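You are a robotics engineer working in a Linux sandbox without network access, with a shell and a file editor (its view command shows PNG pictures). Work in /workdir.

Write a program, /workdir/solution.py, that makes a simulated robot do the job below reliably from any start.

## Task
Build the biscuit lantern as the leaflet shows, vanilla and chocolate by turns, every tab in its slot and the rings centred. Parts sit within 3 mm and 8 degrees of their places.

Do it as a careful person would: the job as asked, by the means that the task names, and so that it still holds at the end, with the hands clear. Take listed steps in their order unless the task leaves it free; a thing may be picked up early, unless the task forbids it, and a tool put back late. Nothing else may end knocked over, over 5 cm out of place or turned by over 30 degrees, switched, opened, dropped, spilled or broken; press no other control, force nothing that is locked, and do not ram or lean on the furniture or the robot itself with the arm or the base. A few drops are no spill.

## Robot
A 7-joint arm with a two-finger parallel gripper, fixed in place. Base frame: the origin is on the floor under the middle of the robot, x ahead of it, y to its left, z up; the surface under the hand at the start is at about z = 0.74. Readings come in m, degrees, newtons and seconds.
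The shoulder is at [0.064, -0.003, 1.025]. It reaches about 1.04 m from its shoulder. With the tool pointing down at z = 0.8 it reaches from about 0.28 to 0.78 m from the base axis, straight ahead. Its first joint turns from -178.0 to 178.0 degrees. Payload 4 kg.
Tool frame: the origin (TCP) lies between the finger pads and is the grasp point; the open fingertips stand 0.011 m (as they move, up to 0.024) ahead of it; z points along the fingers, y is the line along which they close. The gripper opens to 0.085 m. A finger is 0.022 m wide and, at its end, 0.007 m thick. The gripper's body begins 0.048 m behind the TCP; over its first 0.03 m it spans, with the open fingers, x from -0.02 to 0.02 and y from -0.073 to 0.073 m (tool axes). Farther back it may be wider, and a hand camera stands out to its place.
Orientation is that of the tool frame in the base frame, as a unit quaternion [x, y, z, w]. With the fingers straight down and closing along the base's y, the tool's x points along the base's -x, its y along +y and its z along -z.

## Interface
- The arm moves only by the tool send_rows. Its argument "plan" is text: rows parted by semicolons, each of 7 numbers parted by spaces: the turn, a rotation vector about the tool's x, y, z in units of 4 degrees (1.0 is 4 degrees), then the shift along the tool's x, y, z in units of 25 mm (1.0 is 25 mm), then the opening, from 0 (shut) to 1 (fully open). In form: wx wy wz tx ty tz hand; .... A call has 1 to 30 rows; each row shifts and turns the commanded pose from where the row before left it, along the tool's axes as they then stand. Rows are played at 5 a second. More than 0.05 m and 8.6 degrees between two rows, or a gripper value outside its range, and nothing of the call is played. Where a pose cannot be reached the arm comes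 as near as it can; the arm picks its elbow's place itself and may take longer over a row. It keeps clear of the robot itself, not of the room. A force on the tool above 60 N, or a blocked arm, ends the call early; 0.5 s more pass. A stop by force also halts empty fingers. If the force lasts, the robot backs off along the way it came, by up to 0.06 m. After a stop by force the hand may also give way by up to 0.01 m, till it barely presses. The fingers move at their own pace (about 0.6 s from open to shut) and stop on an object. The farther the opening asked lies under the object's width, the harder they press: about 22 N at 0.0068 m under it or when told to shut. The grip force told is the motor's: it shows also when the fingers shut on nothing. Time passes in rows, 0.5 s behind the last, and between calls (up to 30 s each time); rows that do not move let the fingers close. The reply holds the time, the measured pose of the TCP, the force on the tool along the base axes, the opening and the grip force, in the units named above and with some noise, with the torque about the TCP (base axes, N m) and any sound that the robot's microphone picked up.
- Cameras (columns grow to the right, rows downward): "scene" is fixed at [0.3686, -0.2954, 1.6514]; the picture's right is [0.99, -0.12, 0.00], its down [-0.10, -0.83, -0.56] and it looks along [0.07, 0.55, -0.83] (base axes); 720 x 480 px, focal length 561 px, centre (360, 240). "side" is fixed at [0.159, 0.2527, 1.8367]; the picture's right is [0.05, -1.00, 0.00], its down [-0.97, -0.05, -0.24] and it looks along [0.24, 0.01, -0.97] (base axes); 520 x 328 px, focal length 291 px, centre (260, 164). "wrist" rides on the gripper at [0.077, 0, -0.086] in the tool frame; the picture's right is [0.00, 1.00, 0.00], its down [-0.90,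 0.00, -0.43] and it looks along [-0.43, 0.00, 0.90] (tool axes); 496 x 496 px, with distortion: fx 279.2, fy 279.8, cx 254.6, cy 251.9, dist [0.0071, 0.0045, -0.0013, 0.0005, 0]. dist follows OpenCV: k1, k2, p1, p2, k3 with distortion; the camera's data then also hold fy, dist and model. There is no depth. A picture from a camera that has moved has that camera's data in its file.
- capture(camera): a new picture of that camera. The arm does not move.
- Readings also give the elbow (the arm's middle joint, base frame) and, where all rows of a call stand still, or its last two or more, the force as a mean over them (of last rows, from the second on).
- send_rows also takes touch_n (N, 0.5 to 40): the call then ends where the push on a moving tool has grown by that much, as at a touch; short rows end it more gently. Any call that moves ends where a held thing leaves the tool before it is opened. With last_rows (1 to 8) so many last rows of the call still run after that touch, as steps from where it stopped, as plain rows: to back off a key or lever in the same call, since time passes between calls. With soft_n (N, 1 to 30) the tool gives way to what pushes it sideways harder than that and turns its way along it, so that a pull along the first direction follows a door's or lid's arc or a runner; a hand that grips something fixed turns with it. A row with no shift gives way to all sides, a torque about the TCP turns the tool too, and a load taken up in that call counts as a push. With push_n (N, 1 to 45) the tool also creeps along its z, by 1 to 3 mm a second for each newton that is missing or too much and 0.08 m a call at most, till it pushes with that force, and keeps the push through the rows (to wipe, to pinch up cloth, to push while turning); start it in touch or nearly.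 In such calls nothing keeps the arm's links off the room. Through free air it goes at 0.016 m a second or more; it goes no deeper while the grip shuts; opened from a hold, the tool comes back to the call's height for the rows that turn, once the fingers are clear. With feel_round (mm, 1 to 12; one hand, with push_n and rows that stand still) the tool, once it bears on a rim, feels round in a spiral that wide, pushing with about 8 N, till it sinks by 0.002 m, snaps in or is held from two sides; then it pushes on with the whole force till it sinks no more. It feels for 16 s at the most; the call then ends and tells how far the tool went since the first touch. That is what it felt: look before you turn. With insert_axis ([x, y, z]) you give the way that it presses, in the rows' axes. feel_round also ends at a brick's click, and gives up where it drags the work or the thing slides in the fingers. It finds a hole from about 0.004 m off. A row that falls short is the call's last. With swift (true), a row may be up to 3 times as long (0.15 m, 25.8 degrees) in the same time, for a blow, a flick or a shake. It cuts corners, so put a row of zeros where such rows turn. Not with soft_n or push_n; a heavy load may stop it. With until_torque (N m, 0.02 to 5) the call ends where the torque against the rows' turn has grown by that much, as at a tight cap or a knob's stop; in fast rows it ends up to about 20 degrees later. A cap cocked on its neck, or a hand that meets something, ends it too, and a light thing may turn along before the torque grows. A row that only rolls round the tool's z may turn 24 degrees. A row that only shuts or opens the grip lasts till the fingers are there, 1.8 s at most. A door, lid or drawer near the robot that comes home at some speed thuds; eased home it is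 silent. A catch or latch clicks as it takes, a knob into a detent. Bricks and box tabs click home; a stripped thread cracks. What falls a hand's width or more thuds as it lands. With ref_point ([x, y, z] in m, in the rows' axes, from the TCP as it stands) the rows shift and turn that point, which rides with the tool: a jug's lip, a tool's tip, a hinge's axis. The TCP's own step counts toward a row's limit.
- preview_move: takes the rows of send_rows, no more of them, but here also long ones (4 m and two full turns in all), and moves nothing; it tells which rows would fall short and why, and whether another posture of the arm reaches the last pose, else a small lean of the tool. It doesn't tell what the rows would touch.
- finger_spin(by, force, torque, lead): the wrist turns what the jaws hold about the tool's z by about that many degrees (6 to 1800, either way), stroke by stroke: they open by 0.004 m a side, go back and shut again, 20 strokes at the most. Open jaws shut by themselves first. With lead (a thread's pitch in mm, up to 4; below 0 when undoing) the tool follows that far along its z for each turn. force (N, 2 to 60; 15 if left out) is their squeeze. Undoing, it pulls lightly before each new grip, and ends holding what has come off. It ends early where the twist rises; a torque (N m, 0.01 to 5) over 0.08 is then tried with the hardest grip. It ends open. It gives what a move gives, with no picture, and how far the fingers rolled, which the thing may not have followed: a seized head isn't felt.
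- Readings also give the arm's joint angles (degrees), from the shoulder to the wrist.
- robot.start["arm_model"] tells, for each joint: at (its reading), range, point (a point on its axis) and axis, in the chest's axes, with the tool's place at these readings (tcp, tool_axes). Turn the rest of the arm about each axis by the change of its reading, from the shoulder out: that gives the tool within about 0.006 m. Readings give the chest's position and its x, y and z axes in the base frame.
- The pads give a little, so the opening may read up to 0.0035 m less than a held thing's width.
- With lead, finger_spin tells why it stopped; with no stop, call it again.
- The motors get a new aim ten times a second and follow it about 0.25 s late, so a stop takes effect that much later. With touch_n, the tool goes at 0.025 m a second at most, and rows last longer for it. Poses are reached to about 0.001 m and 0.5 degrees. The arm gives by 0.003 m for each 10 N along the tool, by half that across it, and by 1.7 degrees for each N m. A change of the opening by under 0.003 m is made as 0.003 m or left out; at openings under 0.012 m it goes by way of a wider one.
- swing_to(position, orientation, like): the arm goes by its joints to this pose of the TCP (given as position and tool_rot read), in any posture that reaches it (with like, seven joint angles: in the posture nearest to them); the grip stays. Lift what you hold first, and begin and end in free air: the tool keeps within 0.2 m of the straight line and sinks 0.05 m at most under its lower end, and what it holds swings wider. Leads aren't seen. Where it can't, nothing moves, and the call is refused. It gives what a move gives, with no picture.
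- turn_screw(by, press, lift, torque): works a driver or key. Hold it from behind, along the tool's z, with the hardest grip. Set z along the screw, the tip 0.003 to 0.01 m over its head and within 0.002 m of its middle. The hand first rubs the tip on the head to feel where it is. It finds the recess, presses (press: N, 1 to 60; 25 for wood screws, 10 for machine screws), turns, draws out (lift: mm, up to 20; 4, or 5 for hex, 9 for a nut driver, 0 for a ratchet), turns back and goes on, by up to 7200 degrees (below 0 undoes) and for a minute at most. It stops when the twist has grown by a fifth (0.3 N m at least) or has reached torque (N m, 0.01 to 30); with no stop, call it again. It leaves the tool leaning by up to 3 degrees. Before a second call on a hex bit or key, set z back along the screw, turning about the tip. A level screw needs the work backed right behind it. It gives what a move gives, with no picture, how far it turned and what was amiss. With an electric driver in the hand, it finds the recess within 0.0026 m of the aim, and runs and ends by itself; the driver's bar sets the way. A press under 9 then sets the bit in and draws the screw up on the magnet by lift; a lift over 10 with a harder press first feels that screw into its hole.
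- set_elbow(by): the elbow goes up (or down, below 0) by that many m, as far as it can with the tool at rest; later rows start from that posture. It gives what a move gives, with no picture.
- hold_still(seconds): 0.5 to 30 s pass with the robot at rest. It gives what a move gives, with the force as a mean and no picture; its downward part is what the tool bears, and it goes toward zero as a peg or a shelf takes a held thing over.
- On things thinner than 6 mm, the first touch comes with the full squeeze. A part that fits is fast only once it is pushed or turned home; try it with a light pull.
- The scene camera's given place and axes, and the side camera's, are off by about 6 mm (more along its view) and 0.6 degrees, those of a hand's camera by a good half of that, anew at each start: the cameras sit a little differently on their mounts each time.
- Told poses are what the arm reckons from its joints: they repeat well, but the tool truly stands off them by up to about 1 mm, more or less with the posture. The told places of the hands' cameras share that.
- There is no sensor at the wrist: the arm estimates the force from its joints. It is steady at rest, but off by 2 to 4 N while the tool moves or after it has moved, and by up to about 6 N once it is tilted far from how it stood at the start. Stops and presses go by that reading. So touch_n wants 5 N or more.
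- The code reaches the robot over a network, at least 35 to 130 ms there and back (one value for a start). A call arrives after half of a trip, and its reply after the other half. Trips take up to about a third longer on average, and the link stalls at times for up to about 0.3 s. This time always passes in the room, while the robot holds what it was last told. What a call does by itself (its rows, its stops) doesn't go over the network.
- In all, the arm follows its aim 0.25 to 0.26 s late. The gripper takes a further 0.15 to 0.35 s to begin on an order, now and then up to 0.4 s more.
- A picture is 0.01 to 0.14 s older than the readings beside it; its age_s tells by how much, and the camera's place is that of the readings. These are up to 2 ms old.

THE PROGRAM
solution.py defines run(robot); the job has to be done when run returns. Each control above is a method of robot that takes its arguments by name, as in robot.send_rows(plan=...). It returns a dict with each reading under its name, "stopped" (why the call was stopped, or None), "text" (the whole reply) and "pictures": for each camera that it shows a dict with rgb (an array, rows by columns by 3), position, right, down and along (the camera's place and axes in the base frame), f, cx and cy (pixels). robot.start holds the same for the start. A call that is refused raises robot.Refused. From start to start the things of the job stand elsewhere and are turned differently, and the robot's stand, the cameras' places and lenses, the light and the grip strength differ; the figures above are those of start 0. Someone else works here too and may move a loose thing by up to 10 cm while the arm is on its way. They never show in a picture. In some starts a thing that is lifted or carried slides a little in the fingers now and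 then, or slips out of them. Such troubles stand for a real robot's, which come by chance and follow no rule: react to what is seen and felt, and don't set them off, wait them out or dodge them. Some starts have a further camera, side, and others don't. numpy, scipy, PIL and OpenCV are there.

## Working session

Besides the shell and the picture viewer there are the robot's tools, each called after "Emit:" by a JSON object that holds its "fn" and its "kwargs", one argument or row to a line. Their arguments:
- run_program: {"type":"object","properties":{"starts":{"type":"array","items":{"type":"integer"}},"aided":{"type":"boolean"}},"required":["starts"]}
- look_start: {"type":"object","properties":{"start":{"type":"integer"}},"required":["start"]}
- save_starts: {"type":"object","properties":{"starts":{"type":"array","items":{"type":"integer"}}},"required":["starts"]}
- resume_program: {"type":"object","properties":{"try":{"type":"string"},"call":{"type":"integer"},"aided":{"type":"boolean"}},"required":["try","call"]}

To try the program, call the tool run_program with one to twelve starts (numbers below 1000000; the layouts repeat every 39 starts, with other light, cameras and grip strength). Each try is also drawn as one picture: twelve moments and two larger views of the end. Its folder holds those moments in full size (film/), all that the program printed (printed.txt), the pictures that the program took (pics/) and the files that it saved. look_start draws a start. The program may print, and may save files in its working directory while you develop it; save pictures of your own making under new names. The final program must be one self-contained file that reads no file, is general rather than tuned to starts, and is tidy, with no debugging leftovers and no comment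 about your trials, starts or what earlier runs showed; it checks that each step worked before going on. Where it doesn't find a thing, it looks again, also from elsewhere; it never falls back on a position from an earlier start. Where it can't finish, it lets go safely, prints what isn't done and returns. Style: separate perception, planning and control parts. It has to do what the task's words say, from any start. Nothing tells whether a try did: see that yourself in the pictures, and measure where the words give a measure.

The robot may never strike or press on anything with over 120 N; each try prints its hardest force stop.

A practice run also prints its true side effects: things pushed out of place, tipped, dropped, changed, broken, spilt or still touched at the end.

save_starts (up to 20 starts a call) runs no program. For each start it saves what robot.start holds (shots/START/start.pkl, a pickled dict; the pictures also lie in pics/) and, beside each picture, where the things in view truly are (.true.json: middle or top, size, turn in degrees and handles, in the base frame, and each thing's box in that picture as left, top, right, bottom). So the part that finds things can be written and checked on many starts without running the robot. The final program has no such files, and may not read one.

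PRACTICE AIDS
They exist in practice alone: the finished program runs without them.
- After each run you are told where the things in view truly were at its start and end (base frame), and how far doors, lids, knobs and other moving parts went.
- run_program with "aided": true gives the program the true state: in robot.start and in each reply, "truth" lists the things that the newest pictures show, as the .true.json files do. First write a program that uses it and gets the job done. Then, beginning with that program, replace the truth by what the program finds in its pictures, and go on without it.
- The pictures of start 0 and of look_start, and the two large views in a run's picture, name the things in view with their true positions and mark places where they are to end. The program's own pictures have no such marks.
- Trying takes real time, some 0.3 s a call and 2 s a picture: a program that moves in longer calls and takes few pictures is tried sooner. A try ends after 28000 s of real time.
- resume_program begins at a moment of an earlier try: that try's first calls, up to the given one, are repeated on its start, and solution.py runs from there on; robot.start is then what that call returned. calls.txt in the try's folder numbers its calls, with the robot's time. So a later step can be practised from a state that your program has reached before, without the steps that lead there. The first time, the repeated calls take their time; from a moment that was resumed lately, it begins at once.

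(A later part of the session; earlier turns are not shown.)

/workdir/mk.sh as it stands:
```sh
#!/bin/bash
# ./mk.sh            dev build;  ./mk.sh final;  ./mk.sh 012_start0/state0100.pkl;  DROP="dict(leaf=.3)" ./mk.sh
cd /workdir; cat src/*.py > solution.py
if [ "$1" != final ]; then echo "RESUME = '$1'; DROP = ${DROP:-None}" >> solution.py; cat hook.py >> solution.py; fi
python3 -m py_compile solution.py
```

```bash
cd /workdir && ./mk.sh && tail -c 300 solution.py | head -3; grep -n "^RESUME" solution.py; df -h /workdir | tail -1
```

```text
der.fill = lambda self, seat, **k: seat.part or _f2(self, seat, **k)
    else: r = _Rec(robot)
    try: _run(r)
2180:RESUME = ''; DROP = None
/dev/vda        252G  3.8G   78G   5% /
```

Emit:
{"fn": "run_program", "kwargs": {
  "starts": [64,65,74,69,70,76,72,75],
  "aided": true
}}

```text
start 64: the program ran to its end; ended at 1849 s after 1036 calls; force stops 0; side effects: none; picture: runs/025_start64/film.png
truly, at the start (base frame, m): vanilla window biscuit middle [0.556, -0.135, 0.799], turned -88.0 degrees; chocolate leaf biscuit middle [0.421, -0.14, 0.775], turned -88.0 degrees; chocolate window biscuit middle [0.491, -0.138, 0.799], turned -88.0 degrees; vanilla leaf biscuit middle [0.361, -0.143, 0.775], turned -88.0 degrees; vanilla window biscuit middle [0.56, -0.22, 0.799], turned -88.0 degrees; chocolate leaf biscuit middle [0.425, -0.225, 0.775], turned -88.0 degrees; chocolate window biscuit middle [0.495, -0.223, 0.799], turned -88.0 degrees; vanilla leaf biscuit middle [0.365, -0.228, 0.775], turned -88.0 degrees; vanilla window biscuit middle [0.563, -0.305, 0.799], turned -88.0 degrees; chocolate leaf biscuit middle [0.428, -0.31, 0.775], turned -88.0 degrees; chocolate window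 biscuit middle [0.498, -0.308, 0.799], turned -88.0 degrees; vanilla leaf biscuit middle [0.368, -0.312, 0.775], turned -88.0 degrees; battery candle middle [0.286, -0.097, 0.774], turned 71.0 degrees; roof biscuit middle [0.368, 0.292, 0.757], turned -103.0 degrees; largest ring biscuit middle [0.571, 0.316, 0.755], turned 83.0 degrees; large ring biscuit middle [0.589, 0.423, 0.755], turned 26.0 degrees
truly, at the end (base frame, m): vanilla window biscuit middle [0.422, 0.05, 0.801], turned -90.0 degrees; chocolate leaf biscuit middle [0.494, 0.009, 0.871], turned -150.0 degrees; chocolate window biscuit middle [0.446, 0.009, 0.801], turned 150.0 degrees; vanilla leaf biscuit middle [0.43, 0.131, 0.752], turned 15.0 degrees; vanilla window biscuit middle [0.494, 0.009, 0.801], turned -150.0 degrees; chocolate leaf biscuit middle [0.421, 0.049, 0.871], turned -90.0 degrees; chocolate window biscuit middle [0.517, 0.051, 0.801], turned -90.0 degrees; vanilla leaf biscuit middle [0.446, 0.009, 0.871], turned -30.0 degrees; vanilla window biscuit middle [0.494, 0.092, 0.801], turned 150.0 degrees; chocolate leaf biscuit middle [0.494, 0.092, 0.871], turned -31.0 degrees; chocolate window biscuit middle [0.446, 0.092, 0.801], turned 30.0 degrees; vanilla leaf biscuit middle [0.518, 0.05, 0.871], turned -90.0 degrees; battery candle middle [0.47, 0.05, 0.776], turned -5.0 degrees; roof biscuit middle [0.47, 0.05, 0.851], turned 90.0 degrees; largest ring biscuit middle [0.47, 0.05, 0.863], turned 22.0 degrees; large ring biscuit middle [0.471, 0.05, 0.874], turned 23.0 degrees
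471 Trying again: the small ring was not where it was seen.
961 Trying again: the finial does not go into its seat.
968 Trying again: the finial was not where it was seen.
982 Trying again: there was no room to take the finial.
996 Trying again: there was no room to take the finial.
1009 Trying again: there was no room to take the finial.
1022 Trying again: there was no room to take the finial.
1035 Trying again: there was no room to take the finial.
1035 Not done: the finial is out of sight or out of reach. Not in place: finial.

start 65: the program ran to its end; ended at 1807 s after 1086 calls; force stops 0; side effects: none; picture: runs/025_start65/film.png
truly, at the start (base frame, m): vanilla window biscuit middle [0.543, 0.33, 0.799], turned -47.0 degrees; chocolate leaf biscuit middle [0.444, 0.239, 0.775], turned -47.0 degrees; chocolate window biscuit middle [0.495, 0.286, 0.799], turned -47.0 degrees; vanilla leaf biscuit middle [0.4, 0.198, 0.775], turned -47.0 degrees; vanilla window biscuit middle [0.601, 0.268, 0.799], turned -47.0 degrees; chocolate leaf biscuit middle [0.502, 0.176, 0.775], turned -47.0 degrees; chocolate window biscuit middle [0.553, 0.224, 0.799], turned -47.0 degrees; vanilla leaf biscuit middle [0.458, 0.136, 0.775], turned -47.0 degrees; vanilla window biscuit middle [0.658, 0.206, 0.799], turned -47.0 degrees; chocolate leaf biscuit middle [0.559, 0.114, 0.775], turned -47.0 degrees; chocolate window biscuit middle [0.611, 0.161, 0.799], turned -47.0 degrees; vanilla leaf biscuit middle [0.515, 0.073, 0.775], turned -47.0 degrees; battery candle middle [0.418, 0.108, 0.774], turned -121.0 degrees; roof biscuit middle [0.088, 0.476, 0.757], turned -44.0 degrees; largest ring biscuit middle [0.249, 0.557, 0.755], turned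 89.0 degrees; large ring biscuit middle [0.133, 0.733, 0.755], turned 102.0 degrees
truly, at the end (base frame, m): vanilla window biscuit middle [0.298, 0.369, 0.801], turned -45.0 degrees; chocolate leaf biscuit middle [0.299, 0.369, 0.871], turned -46.0 degrees; chocolate window biscuit middle [0.345, 0.357, 0.801], turned 15.0 degrees; vanilla leaf biscuit middle [0.345, 0.357, 0.871], turned 15.0 degrees; vanilla window biscuit middle [0.379, 0.39, 0.801], turned -105.0 degrees; chocolate leaf biscuit middle [0.379, 0.391, 0.871], turned -106.0 degrees; chocolate window biscuit middle [0.366, 0.437, 0.801], turned 135.0 degrees; vanilla leaf biscuit middle [0.366, 0.437, 0.871], turned -45.0 degrees; vanilla window biscuit middle [0.32, 0.45, 0.801], turned -165.0 degrees; chocolate leaf biscuit middle [0.321, 0.45, 0.871], turned 15.0 degrees; chocolate window biscuit middle [0.286, 0.415, 0.801], turned -105.0 degrees; vanilla leaf biscuit middle [0.287, 0.416, 0.871], turned 75.0 degrees; battery candle middle [0.332, 0.403, 0.776], turned -148.0 degrees; roof biscuit middle [0.332, 0.403, 0.851], turned -165.0 degrees; largest ring biscuit middle [0.333, 0.404, 0.863], turned 0.0 degrees; large ring biscuit middle [0.332, 0.404, 0.874], turned -180.0 degrees
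162 Trying again: the vanilla window slipped out of the fingers.
240 Trying again: the chocolate window slipped out of the fingers.
1038 Trying again: the finial lies otherwise than it seemed.

start 74: the program ran to its end; ended at 1483 s after 728 calls; force stops 0; side effects: none; picture: runs/025_start74/film.png
truly, at the start (base frame, m): vanilla window biscuit middle [0.52, 0.351, 0.799], turned -40.0 degrees; chocolate leaf biscuit middle [0.432, 0.248, 0.775], turned -40.0 degrees; chocolate window biscuit middle [0.478, 0.301, 0.799], turned -40.0 degrees; vanilla leaf biscuit middle [0.393, 0.202, 0.775], turned -40.0 degrees; vanilla window biscuit middle [0.585, 0.296, 0.799], turned -40.0 degrees; chocolate leaf biscuit middle [0.497, 0.193, 0.775], turned -40.0 degrees; chocolate window biscuit middle [0.542, 0.246, 0.799], turned -40.0 degrees; vanilla leaf biscuit middle [0.458, 0.147, 0.775], turned -40.0 degrees; vanilla window biscuit middle [0.649, 0.24, 0.799], turned -40.0 degrees; chocolate leaf biscuit middle [0.562, 0.138, 0.775], turned -40.0 degrees; chocolate window biscuit middle [0.607, 0.191, 0.799], turned -40.0 degrees; vanilla leaf biscuit middle [0.523, 0.092, 0.775], turned -40.0 degrees; battery candle middle [0.386, 0.132, 0.774], turned 140.0 degrees; roof biscuit middle [0.063, 0.474, 0.757], turned 148.0 degrees; largest ring biscuit middle [0.272, 0.601, 0.755], turned -27.0 degrees; large ring biscuit middle [0.188, 0.738, 0.755], turned -45.0 degrees
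truly, at the end (base frame, m): vanilla window biscuit middle [0.299, 0.369, 0.801], turned -45.0 degrees; chocolate leaf biscuit middle [0.432, 0.248, 0.775], turned -40.0 degrees; chocolate window biscuit middle [0.346, 0.357, 0.801], turned -165.0 degrees; vanilla leaf biscuit middle [0.393, 0.202, 0.775], turned -40.0 degrees; vanilla window biscuit middle [0.379, 0.39, 0.801], turned -106.0 degrees; chocolate leaf biscuit middle [0.497, 0.193, 0.775], turned -40.0 degrees; chocolate window biscuit middle [0.367, 0.437, 0.801], turned -45.0 degrees; vanilla leaf biscuit middle [0.458, 0.147, 0.775], turned -40.0 degrees; vanilla window biscuit middle [0.321, 0.449, 0.801], turned -165.0 degrees; chocolate leaf biscuit middle [0.562, 0.138, 0.775], turned -40.0 degrees; chocolate window biscuit middle [0.286, 0.415, 0.802], turned -106.0 degrees; vanilla leaf biscuit middle [0.523, 0.092, 0.775], turned -40.0 degrees; battery candle middle [0.332, 0.402, 0.776], turned 113.0 degrees; roof biscuit middle [0.333, 0.402, 0.851], turned 75.0 degrees; largest ring biscuit middle [0.413, 0.332, 0.763], turned 135.0 degrees; large ring biscuit middle [0.334, 0.403, 0.863], turned 158.0 degrees
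40 Trying again: the candle was not where it was seen.
353 Trying again: the roof slipped out of the fingers.
509 Trying again: the large ring slipped out of the fingers.
645 Trying again: there was no room to take the large ring.
676 Trying again: there was no room to take the large ring.
687 Trying again: the large ring was not where it was seen.
700 Trying again: there was no room to take the large ring.
727 Trying again: there was no room to take the large ring.
727 Not done: the large ring is out of sight or out of reach. Not in place: large ring, middle ring, small ring, smallest ring, chocolate leaf, vanilla leaf, chocolate leaf, vanilla leaf, chocolate leaf, vanilla leaf, finial.

start 69: the program ran to its end; ended at 100 s after 59 calls; force stops 0; side effects: none; picture: runs/025_start69/film.png
truly, at the start (base frame, m): vanilla window biscuit middle [0.556, -0.098, 0.799], turned -88.0 degrees; chocolate leaf biscuit middle [0.422, -0.102, 0.775], turned -88.0 degrees; chocolate window biscuit middle [0.492, -0.1, 0.799], turned -88.0 degrees; vanilla leaf biscuit middle [0.362, -0.104, 0.775], turned -88.0 degrees; vanilla window biscuit middle [0.559, -0.183, 0.799], turned -88.0 degrees; chocolate leaf biscuit middle [0.424, -0.187, 0.775], turned -88.0 degrees; chocolate window biscuit middle [0.494, -0.185, 0.799], turned -88.0 degrees; vanilla leaf biscuit middle [0.364, -0.189, 0.775], turned -88.0 degrees; vanilla window biscuit middle [0.561, -0.268, 0.799], turned -88.0 degrees; chocolate leaf biscuit middle [0.426, -0.272, 0.775], turned -88.0 degrees; chocolate window biscuit middle [0.496, -0.27, 0.799], turned -88.0 degrees; vanilla leaf biscuit middle [0.366, -0.274, 0.775], turned -88.0 degrees; battery candle middle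 [0.336, -0.033, 0.769], turned 134.0 degrees; roof biscuit middle [0.329, 0.337, 0.757], turned -28.0 degrees; largest ring biscuit middle [0.56, 0.249, 0.755], turned 168.0 degrees; large ring biscuit middle [0.594, 0.428, 0.755], turned -117.0 degrees
truly, at the end (base frame, m): vanilla window biscuit middle [0.556, -0.098, 0.799], turned -88.0 degrees; chocolate leaf biscuit middle [0.422, -0.102, 0.775], turned -88.0 degrees; chocolate window biscuit middle [0.492, -0.1, 0.799], turned -88.0 degrees; vanilla leaf biscuit middle [0.362, -0.104, 0.775], turned -88.0 degrees; vanilla window biscuit middle [0.559, -0.183, 0.799], turned -88.0 degrees; chocolate leaf biscuit middle [0.424, -0.187, 0.775], turned -88.0 degrees; chocolate window biscuit middle [0.494, -0.185, 0.799], turned -88.0 degrees; vanilla leaf biscuit middle [0.364, -0.189, 0.775], turned -88.0 degrees; vanilla window biscuit middle [0.561, -0.268, 0.799], turned -88.0 degrees; chocolate leaf biscuit middle [0.426, -0.272, 0.775], turned -88.0 degrees; chocolate window biscuit middle [0.496, -0.27, 0.799], turned -88.0 degrees; vanilla leaf biscuit middle [0.366, -0.274, 0.775], turned -88.0 degrees; battery candle middle [0.336, -0.033, 0.769], turned 134.0 degrees; roof biscuit middle [0.329, 0.337, 0.757], turned -28.0 degrees; largest ring biscuit middle [0.56, 0.249, 0.755], turned 168.0 degrees; large ring biscuit middle [0.594, 0.428, 0.755], turned -117.0 degrees
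58 Not done: the base and the rack were not found. Not in place: all parts.

start 70: the program ran to its end; ended at 712 s after 337 calls; force stops 0; side effects: none; picture: runs/025_start70/film.png
truly, at the start (base frame, m): vanilla window biscuit middle [0.607, 0.411, 0.799], turned -47.0 degrees; chocolate leaf biscuit middle [0.508, 0.319, 0.775], turned -47.0 degrees; chocolate window biscuit middle [0.559, 0.367, 0.799], turned -47.0 degrees; vanilla leaf biscuit middle [0.464, 0.279, 0.775], turned -47.0 degrees; vanilla window biscuit middle [0.665, 0.349, 0.799], turned -47.0 degrees; chocolate leaf biscuit middle [0.566, 0.257, 0.775], turned -47.0 degrees; chocolate window biscuit middle [0.617, 0.305, 0.799], turned -47.0 degrees; vanilla leaf biscuit middle [0.522, 0.216, 0.775], turned -47.0 degrees; vanilla window biscuit middle [0.722, 0.287, 0.799], turned -47.0 degrees; chocolate leaf biscuit middle [0.624, 0.195, 0.775], turned -47.0 degrees; chocolate window biscuit middle [0.675, 0.242, 0.799], turned -47.0 degrees; vanilla leaf biscuit middle [0.58, 0.154, 0.775], turned -47.0 degrees; battery candle middle [0.356, 0.237, 0.769], turned -56.0 degrees; roof biscuit middle [0.191, 0.517, 0.757], turned -150.0 degrees; largest ring biscuit middle [0.318, 0.668, 0.755], turned -46.0 degrees; large ring biscuit middle [0.214, 0.783, 0.755], turned -46.0 degrees
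truly, at the end (base frame, m): vanilla window biscuit middle [0.369, 0.44, 0.801], turned -45.0 degrees; chocolate leaf biscuit middle [0.508, 0.319, 0.775], turned -47.0 degrees; chocolate window biscuit middle [0.416, 0.427, 0.801], turned -165.0 degrees; vanilla leaf biscuit middle [0.464, 0.279, 0.775], turned -47.0 degrees; vanilla window biscuit middle [0.45, 0.461, 0.801], turned 75.0 degrees; chocolate leaf biscuit middle [0.566, 0.257, 0.775], turned -47.0 degrees; chocolate window biscuit middle [0.437, 0.508, 0.801], turned 135.0 degrees; vanilla leaf biscuit middle [0.522, 0.216, 0.775], turned -47.0 degrees; vanilla window biscuit middle [0.391, 0.52, 0.801], turned 15.0 degrees; chocolate leaf biscuit middle [0.624, 0.195, 0.775], turned -47.0 degrees; chocolate window biscuit middle [0.357, 0.487, 0.801], turned -105.0 degrees; vanilla leaf biscuit middle [0.58, 0.154, 0.775], turned -47.0 degrees; battery candle middle [0.403, 0.474, 0.776], turned 170.0 degrees; roof biscuit middle [0.191, 0.517, 0.757], turned -150.0 degrees; largest ring biscuit middle [0.318, 0.668, 0.755], turned -46.0 degrees; large ring biscuit middle [0.214, 0.783, 0.755], turned -46.0 degrees
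276 Trying again: there was no room to take the roof.
288 Trying again: there was no room to take the roof.
300 Trying again: there was no room to take the roof.
312 Trying again: there was no room to take the roof.
324 Trying again: there was no room to take the roof.
336 Trying again: there was no room to take the roof.
336 Not done: the roof is out of sight or out of reach. Not in place: roof, largest ring, large ring, middle ring, small ring, smallest ring, chocolate leaf, vanilla leaf, chocolate leaf, vanilla leaf, chocolate leaf, vanilla leaf, finial.

start 76: the program ran to its end; ended at 1439 s after 885 calls; force stops 0; side effects: none; picture: runs/025_start76/film.png
truly, at the start (base frame, m): vanilla window biscuit middle [0.678, -0.15, 0.799], turned -93.0 degrees; chocolate leaf biscuit middle [0.543, -0.144, 0.775], turned -93.0 degrees; chocolate window biscuit middle [0.613, -0.147, 0.799], turned -93.0 degrees; vanilla leaf biscuit middle [0.483, -0.141, 0.775], turned -93.0 degrees; vanilla window biscuit middle [0.674, -0.235, 0.799], turned -93.0 degrees; chocolate leaf biscuit middle [0.539, -0.229, 0.775], turned -93.0 degrees; chocolate window biscuit middle [0.609, -0.232, 0.799], turned -93.0 degrees; vanilla leaf biscuit middle [0.479, -0.226, 0.775], turned -93.0 degrees; vanilla window biscuit middle [0.67, -0.32, 0.799], turned -93.0 degrees; chocolate leaf biscuit middle [0.535, -0.314, 0.775], turned -93.0 degrees; chocolate window biscuit middle [0.605, -0.317, 0.799], turned -93.0 degrees; vanilla leaf biscuit middle [0.475, -0.311, 0.775], turned -93.0 degrees; battery candle middle [0.538, -0.415, 0.758], turned -179.0 degrees; roof biscuit middle [0.425, 0.258, 0.757], turned -43.0 degrees; largest ring biscuit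 middle [0.688, 0.219, 0.755], turned -178.0 degrees; large ring biscuit middle [0.668, 0.37, 0.755], turned 71.0 degrees
truly, at the end (base frame, m): vanilla window biscuit middle [0.522, 0.05, 0.801], turned -90.0 degrees; chocolate leaf biscuit middle [0.594, 0.008, 0.871], turned -150.0 degrees; chocolate window biscuit middle [0.546, 0.008, 0.801], turned 150.0 degrees; vanilla leaf biscuit middle [0.547, 0.092, 0.871], turned -150.0 degrees; vanilla window biscuit middle [0.593, 0.008, 0.801], turned -150.0 degrees; chocolate leaf biscuit middle [0.595, 0.092, 0.871], turned -30.0 degrees; chocolate window biscuit middle [0.619, 0.05, 0.801], turned 90.0 degrees; vanilla leaf biscuit middle [0.618, 0.05, 0.871], turned 89.0 degrees; vanilla window biscuit middle [0.594, 0.092, 0.801], turned 150.0 degrees; chocolate leaf biscuit middle [0.522, 0.051, 0.871], turned -90.0 degrees; chocolate window biscuit middle [0.546, 0.092, 0.801], turned -150.0 degrees; vanilla leaf biscuit middle [0.546, 0.009, 0.871], turned -30.0 degrees; battery candle middle [0.571, 0.049, 0.776], turned 168.0 degrees; roof biscuit middle [0.57, 0.05, 0.851], turned -30.0 degrees; largest ring biscuit middle [0.571, 0.05, 0.863], turned 179.0 degrees; large ring biscuit middle [0.57, 0.051, 0.874], turned -135.0 degrees

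start 72: the program ran to its end; ended at 1266 s after 829 calls; force stops 0; side effects: none; picture: runs/025_start72/film.png
truly, at the start (base frame, m): vanilla window biscuit middle [0.507, -0.101, 0.799], turned -88.0 degrees; chocolate leaf biscuit middle [0.372, -0.107, 0.775], turned -88.0 degrees; chocolate window biscuit middle [0.442, -0.104, 0.799], turned -88.0 degrees; vanilla leaf biscuit middle [0.312, -0.109, 0.775], turned -88.0 degrees; vanilla window biscuit middle [0.51, -0.186, 0.799], turned -88.0 degrees; chocolate leaf biscuit middle [0.375, -0.192, 0.775], turned -88.0 degrees; chocolate window biscuit middle [0.445, -0.189, 0.799], turned -88.0 degrees; vanilla leaf biscuit middle [0.315, -0.194, 0.775], turned -88.0 degrees; vanilla window biscuit middle [0.514, -0.271, 0.799], turned -88.0 degrees; chocolate leaf biscuit middle [0.379, -0.277, 0.775], turned -88.0 degrees; chocolate window biscuit middle [0.449, -0.274, 0.799], turned -88.0 degrees; vanilla leaf biscuit middle [0.319, -0.279, 0.775], turned -88.0 degrees; battery candle middle [0.341, -0.035, 0.769], turned 81.0 degrees; roof biscuit middle [0.277, 0.347, 0.757], turned -80.0 degrees; largest ring biscuit middle [0.496, 0.282, 0.755], turned 149.0 degrees; large ring biscuit middle [0.522, 0.474, 0.755], turned -93.0 degrees
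truly, at the end (base frame, m): vanilla window biscuit middle [0.372, 0.1, 0.801], turned -90.0 degrees; chocolate leaf biscuit middle [0.446, 0.142, 0.871], turned -30.0 degrees; chocolate window biscuit middle [0.396, 0.058, 0.801], turned 150.0 degrees; vanilla leaf biscuit middle [0.397, 0.142, 0.871], turned 30.0 degrees; vanilla window biscuit middle [0.444, 0.058, 0.801], turned -150.0 degrees; chocolate leaf biscuit middle [0.445, 0.059, 0.871], turned -150.0 degrees; chocolate window biscuit middle [0.468, 0.1, 0.801], turned 90.0 degrees; vanilla leaf biscuit middle [0.469, 0.101, 0.871], turned -90.0 degrees; vanilla window biscuit middle [0.444, 0.142, 0.801], turned 150.0 degrees; chocolate leaf biscuit middle [0.373, 0.101, 0.871], turned -90.0 degrees; chocolate window biscuit middle [0.396, 0.142, 0.801], turned 30.0 degrees; vanilla leaf biscuit middle [0.397, 0.06, 0.871], turned -30.0 degrees; battery candle middle [0.421, 0.1, 0.776], turned 107.0 degrees; roof biscuit middle [0.421, 0.101, 0.851], turned 90.0 degrees; largest ring biscuit middle [0.422, 0.101, 0.863], turned 68.0 degrees; large ring biscuit middle [0.421, 0.101, 0.874], turned -68.0 degrees

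start 75: the program ran to its end; ended at 1467 s after 954 calls; force stops 0; side effects: none; picture: runs/025_start75/film.png
truly, at the start (base frame, m): vanilla window biscuit middle [0.58, -0.205, 0.799], turned -90.0 degrees; chocolate leaf biscuit middle [0.445, -0.205, 0.775], turned -90.0 degrees; chocolate window biscuit middle [0.515, -0.205, 0.799], turned -90.0 degrees; vanilla leaf biscuit middle [0.385, -0.205, 0.775], turned -90.0 degrees; vanilla window biscuit middle [0.58, -0.29, 0.799], turned -90.0 degrees; chocolate leaf biscuit middle [0.445, -0.29, 0.775], turned -90.0 degrees; chocolate window biscuit middle [0.515, -0.29, 0.799], turned -90.0 degrees; vanilla leaf biscuit middle [0.385, -0.29, 0.775], turned -90.0 degrees; vanilla window biscuit middle [0.58, -0.375, 0.799], turned -90.0 degrees; chocolate leaf biscuit middle [0.445, -0.375, 0.775], turned -90.0 degrees; chocolate window biscuit middle [0.515, -0.375, 0.799], turned -90.0 degrees; vanilla leaf biscuit middle [0.385, -0.375, 0.775], turned -90.0 degrees; battery candle middle [0.307, -0.448, 0.769], turned -129.0 degrees; roof biscuit middle [0.401, 0.182, 0.757], turned -172.0 degrees; largest ring biscuit middle [0.569, 0.151, 0.755], turned -10.0 degrees; large ring biscuit middle [0.616, 0.316, 0.755], turned -173.0 degrees
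truly, at the end (base frame, m): vanilla window biscuit middle [0.422, 0.0, 0.801], turned -90.0 degrees; chocolate leaf biscuit middle [0.423, -0.001, 0.871], turned -90.0 degrees; chocolate window biscuit middle [0.446, -0.042, 0.801], turned 150.0 degrees; vanilla leaf biscuit middle [0.447, -0.042, 0.871], turned 150.0 degrees; vanilla window biscuit middle [0.494, -0.041, 0.801], turned -150.0 degrees; chocolate leaf biscuit middle [0.494, 0.041, 0.871], turned -30.0 degrees; chocolate window biscuit middle [0.518, 0.0, 0.801], turned 90.0 degrees; vanilla leaf biscuit middle [0.518, -0.001, 0.871], turned -90.0 degrees; vanilla window biscuit middle [0.495, 0.041, 0.801], turned -30.0 degrees; chocolate leaf biscuit middle [0.494, -0.042, 0.871], turned -150.0 degrees; chocolate window biscuit middle [0.446, 0.042, 0.801], turned 30.0 degrees; vanilla leaf biscuit middle [0.446, 0.041, 0.871], turned 30.0 degrees; battery candle middle [0.47, -0.001, 0.776], turned -27.0 degrees; roof biscuit middle [0.47, -0.001, 0.851], turned 90.0 degrees; largest ring biscuit middle [0.47, 0.0, 0.863], turned -68.0 degrees; large ring biscuit middle [0.471, -0.001, 0.874], turned 112.0 degrees
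```

```bash
cd /workdir && cat runs/025_start69/log.txt | cut -c1-200; echo; sed -n '/STEP 19/,$p' runs/025_start64/log.txt | cut -c1-200 | head -120
```

```text
  2    0  base True [466.6 100.4 763.7] y60.5 t0.0 [(0.83, 0.97), (0.31, 0.42), (0.3, 0.41)]
 25   44  base False None [(0.4, 0.41), (0.25, 0.41), (0.18, 0.41)]
 26   55  swing True [-96.   29.2   4.3  64.8  -2.2  85.9 -88.2] [-98.11  29.35   0.    64.65  -0.    86.   -90.  ]
 27   56  swing True [-96.   29.3   4.3  64.8  -2.2  85.9 -88.2] [-98.11  29.35   0.    64.65  -0.    86.   -90.  ]
 58   96  base False None [(0.4, 0.42), (0.22, 0.29), (0.21, 0.33)]
 58   96 >> Not done: the base and the rack were not found. Not in place: all parts.
 59  100  feel True [0.1 0.1 0.0 0.1 -0.2 -0.2]
 59  100 END real 137 cpu 6 rss 411

830 1322 ==== STEP 19 finial
837 1351  find finial 3 [(0.71, '[ 329.9 -408.4  751. ] y-48.1 t101.5')]  T? 2.5s
837 1351  recall 0.71 [ 329.9 -408.4  751.1] y-48.1 t101.5
837 1351 CHOOSE finial [ 329.9 -408.4  751. ] y-48.1 t101.5 w32 cost 9.1 lean 61/40 [ 62 -43  91 147] [121 -53  52 -56] DETOUR 4.7s
838 1356  route [(0.893), (0.833)] 0.1s
841 1362  track True 0.76/0.79 0.65/0.67 0.64/0.66 0.76/0.79 [(0.71, 0.7), (0.47, 0.76)] [1.0 -2.8 -0.7 -4.5 -1.1 -8.5] T?
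843 1364  track True 0.71/0.73 0.57/0.58 0.66/0.67 [(0.59, 0.66)] [-0.9 2.0 0.8 -0.6 -0.1 -1.2] T?
844 1365  settle [-0.1 0.0 -0.3 -0.1 0.1 -0.0]
845 1368  feel True [-0.1 0.4 -0.6 0.0 -0.1 -0.1]
846 1370  shut 0.0>32.0/38.3
847 1372    load 32.0/39.2
848 1384    load 32.0/37.6
849 1384  held 0.69/0.66 [0.6 0.3 2.1 -0.3 -0.2 -1.1] dent 0.8 0.8s T?
849 1384  follow True 0.61/0.58 [-0.0 0.1 -0.5 0.0 -0.0 -0.0] T[-0.8  0.  -0.5] y30 t0
851 1388  feel True left 18.6
852 1388  held 0.68/0.64 [0.5 -0.1 2.2 0.1 -0.4 -1.0] dent 0.7 0.9s T?
852 1388  follow True 0.59/0.53 [0.1 0.1 -0.2 0.0 -0.0 -0.1] T[-0.7  0.1 -0.6] y30 t0
853 1390  settle [-0.1 0.3 -0.1 0.0 0.1 -0.1]
854 1394    stop send_rows stopped in row 13: the force on the tool changed by as much as was asked; t [-1.7, -0.7, -0.2] 0.032 38.5
854 1394  feel False left 2.6
855 1394  held 0.69/0.64 [0.6 -0.4 2.1 0.5 -0.4 -1.5] dent 0.8 0.9s T?
857 1398 CHOOSE finial [468.6  50.4 915. ] y-30.2 t0.4 w6 cost 0.0 lean 0/0 [100   0  59 -37] [100   0  59  82]  0.1s
858 1399  route [(1.076), (1.046)] 0.0s
861 1404  track True 0.66/0.71 0.61/0.60 0.60/0.60 0.61/0.65 [(0.6, 0.61)] [0.8 -0.3 2.3 0.0 0.4 -2.4] T?
863 1405  track True 0.68/0.71 0.53/0.55 0.53/0.55 0.74/0.72 [(0.6, 0.74)] [0.4 -1.3 -0.1 0.0 -0.0 -1.9] T?
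864 1407  settle [-0.1 0.1 -0.0 0.0 0.1 0.0]
865 1410  feel True [0.1 0.1 -0.3 -0.1 0.0 -0.0]
866 1411  shut 0.0>6.0/38.5
869 1421  held 0.69/0.67 [1.1 -0.9 0.4 0.5 0.5 -0.4] dent 0.1 0.9s T?
869 1421  follow True 0.80/0.81 [0.1 -0.2 0.4 0.0 0.0 0.0] T[-0.9  0.  -0.2] y30 t0
871 1425  feel True left 18.6
872 1425  held 0.77/0.72 [1.3 -0.9 0.5 0.5 0.3 -0.8] dent 0.1 1.0s T?
872 1425  follow True 0.84/0.85 [0.1 0.0 -0.1 -0.0 0.0 0.1] T[-0.9 -0.  -0.3] y30 t0
873 1427  settle [-0.0 0.3 0.1 0.1 -0.1 -0.1]
874 1430    stop send_rows stopped in row 13: the force on the tool changed by as much as was asked; t [-1.6, -2.0, -0.9] 0.006 38.7
874 1430  feel False left 4.0
875 1431  shut 0.0>6.0/38.1
876 1431  held 0.77/0.74 [3.0 -0.9 -2.4 0.2 5.8 -0.0] dent 0.1 0.9s T?
879 1436  settle [-0.2 0.1 0.3 -0.2 0.1 0.1]
880 1439    stop send_rows stopped in row 12: the force on the tool changed by as much as was asked; t [-2.2, -3.1, -0.2] 0.006 38.1
880 1439  feel False left 6.9
881 1440  shut 0.0>6.0/38.2
882 1440  held 0.83/0.82 [-0.9 0.3 1.1 -0.5 -1.6 0.4] dent 0.0 0.7s T?
886 1446  settle [0.3 -0.1 -0.2 0.1 -0.1 0.2]
887 1448    stop send_rows stopped in row 10: the force on the tool changed by as much as was asked; t [1.2, -0.3, 1.1] 0.006 37.8
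887 1448  feel False left 6.2
888 1449  shut 0.0>6.0/38.2
889 1449  held 0.79/0.76 [-0.2 0.2 0.1 -0.3 -0.2 0.4] dent 0.1 1.0s T?
891 1452  held 0.73/0.68 [0.0 0.2 -0.1 -0.4 -0.0 0.3] dent 0.1 1.1s T?
891 1452  follow True 0.45/0.44 [-0.0 0.2 0.2 0.0 0.0 0.0] T[-0.7  0.  -0.1] y30 t0
892 1454  settle [0.2 0.1 -0.4 -0.1 0.3 -0.2]
893 1457    stop send_rows stopped in row 11: the force on the tool changed by as much as was asked; t [-1.9, -1.1, 0.7] 0.006 38.6
893 1457  feel False left 7.0
894 1458  shut 0.0>6.0/38.1
895 1458  held 0.78/0.74 [-0.4 0.0 0.1 -0.3 -0.4 0.3] dent 0.0 0.9s T?
897 1462  settle [-0.2 -0.3 0.0 -0.2 -0.1 -0.2]
898 1464    stop send_rows stopped in row 12: the force on the tool changed by as much as was asked; t [-1.1, -2.6, 0.0] 0.006 37.9
898 1464  feel False left 6.9
899 1465  shut 0.0>6.0/38.5
900 1465  held 0.78/0.76 [-0.3 -0.1 0.1 -0.2 -0.3 0.1] dent 0.1 0.9s T?
902 1469  settle [-0.1 0.1 -0.1 -0.1 0.4 0.0]
903 1472    stop send_rows stopped in row 12: the force on the tool changed by as much as was asked; t [0.6, -0.9, 0.0] 0.006 37.7
903 1472  feel False left 6.7
904 1473  shut 0.0>6.0/37.6
905 1473  held 0.80/0.79 [-1.6 0.0 2.3 -0.2 -1.8 0.3] dent -0.0 0.7s T?
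909 1479  settle [-0.2 0.1 0.0 0.1 -0.1 0.3]
910 1482    stop send_rows stopped in row 13: the force on the tool changed by as much as was asked; t [-0.9, -2.6, 0.8] 0.006 37.7
910 1482  feel False left 4.9
911 1483  shut 0.0>6.0/37.9
912 1483  held 0.81/0.78 [0.3 -0.2 -0.4 0.0 0.7 -0.1] dent -0.0 1.0s T?
915 1488  settle [-0.1 -0.2 -0.3 -0.2 0.2 -0.3]
916 1491    stop send_rows stopped in row 12: the force on the tool changed by as much as was asked; t [-0.7, -4.1, 1.4] 0.006 38.0
916 1491  feel False left 5.2
917 1492  shut 0.0>6.0/37.8
918 1492  held 0.79/0.76 [-0.1 -0.1 0.2 -0.0 -0.2 -0.1] dent -0.0 0.9s T?
920 1494  held 0.77/0.71 [0.3 0.4 0.1 -0.5 -0.0 0.3] dent 0.0 1.0s T?
920 1494  follow True 0.34/0.33 [0.1 0.2 -0.2 0.0 0.0 -0.1] T[-0.5 -0.1 -0.3] y30 t0
923 1499  settle [-0.1 -0.5 -0.0 -0.1 -0.4 -0.1]
924 1502    stop send_rows stopped in row 13: the force on the tool changed by as much as was asked; t [1.0, -2.4, 0.2] 0.006 37.7
924 1502  feel False left 4.9
925 1503  shut 0.0>6.0/37.8
926 1503  held 0.81/0.78 [0.1 0.2 0.2 -0.3 -0.0 0.2] dent -0.0 0.6s T?
928 1506  settle [-0.1 -0.4 -0.3 -0.0 0.1 0.1]
929 1509    stop send_rows stopped in row 12: the force on the tool changed by as much as was asked; t [-2.6, -2.0, 0.5] 0.006 38.0
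929 1509  feel False left 4.7
930 1510  shut 0.0>6.0/37.9
931 1510  held 0.78/0.72 [-0.2 0.1 -0.1 -0.1 -0.1 0.1] dent 0.0 0.8s T?
935 1516  settle [0.2 0.1 0.0 0.2 -0.2 0.2]
936 1519    stop send_rows stopped in row 11: the force on the tool changed by as much as was asked; t [0.3, -2.0, 1.0] 0.006 37.6
936 1519  feel False left 5.2
937 1520  shut 0.0>6.0/38.1
938 1520  held 0.83/0.80 [0.6 0.2 -0.5 -0.5 4.4 0.7] dent -0.0 0.7s T?
941 1524  settle [0.0 0.3 -0.0 0.1 0.1 -0.1]
942 1527    stop send_rows stopped in row 11: the force on the tool changed by as much as was asked; t [-2.7, -2.4, 0.5] 0.006 38.3
942 1527  feel False left 5.9
943 1528  shut 0.0>6.0/38.0
944 1528  held 0.81/0.78 [0.2 0.4 -0.1 -0.4 0.3 0.3] dent -0.0 0.8s T?
947 1533  settle [0.2 -0.2 -0.5 -0.2 0.2 -0.1]
948 1536    stop send_rows stopped in row 11: the force on the tool changed by as much as was asked; t [-0.7, -1.7, 1.8] 0.006 38.8
948 1536  feel False left 5.2
949 1536  shut 0.0>6.0/37.8
950 1536  held 0.82/0.81 [0.6 0.2 -0.5 -0.5 2.2 0.6] dent -0.0 0.8s T?
952 1540  settle [0.3 -0.2 -0.6 -0.1 -0.1 0.1]
953 1542    stop send_rows stopped in row 11: the force on the tool changed by as much as was asked; t [-2.7, -2.2, -0.7] 0.006 38.3
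953 1542  feel False left 5.6
954 1543  shut 0.0>6.0/37.9
955 1543  held 0.80/0.78 [-0.0 -0.5 -0.1 0.2 0.1 -0.4] dent -0.0 0.9s T?
957 1547  settle [-0.2 -0.1 0.2 0.3 -0.2 -0.1]
958 1550    stop send_rows stopped in row 13: the force on the tool changed by as much as was asked; t [-2.1, -2.3, 2.1] 0.006 38.4
958 1550  feel False left 5.1
959 1551  shut 0.0>6.0/37.7
960 1551  held 0.78/0.74 [-0.1 -0.0 -0.0 -0.0 0.0 -0.0] dent -0.0 0.8s T?
961 1553 >> Trying again: the finial does not go into its seat.
963 1563    stop send_rows stopped in row 10: the force on the tool changed by as much as was asked; t [-1.8, -1.2, 1.5] 0.006 38.1
963 1563  feel False left 17.8
965 1566    TEXT ['heard: thud, thud']
965 1566 CHOOSE finial [469.3  48.8 935. ] y145.5 t0.1 w6 cost 3.3 lean 32/32 [120  43  43  86] [102 -33  67 -56]  0.8s
968 1576  track False 0.45/0.49 0.45/0.49 [(0.0, 0.45)] [0.0 0.0 0.0 0.0 0.0 0.0] T?
968 1576 >> Trying again: the finial was not where it was seen.
975 1594  find finial 3 [(0.69, '[390.5 159.  748.1] y-108.8 t88.3'), (0.69, '[390.4 159.1 748.1] y-108.8 t88.3')]  T? 8.5s
```

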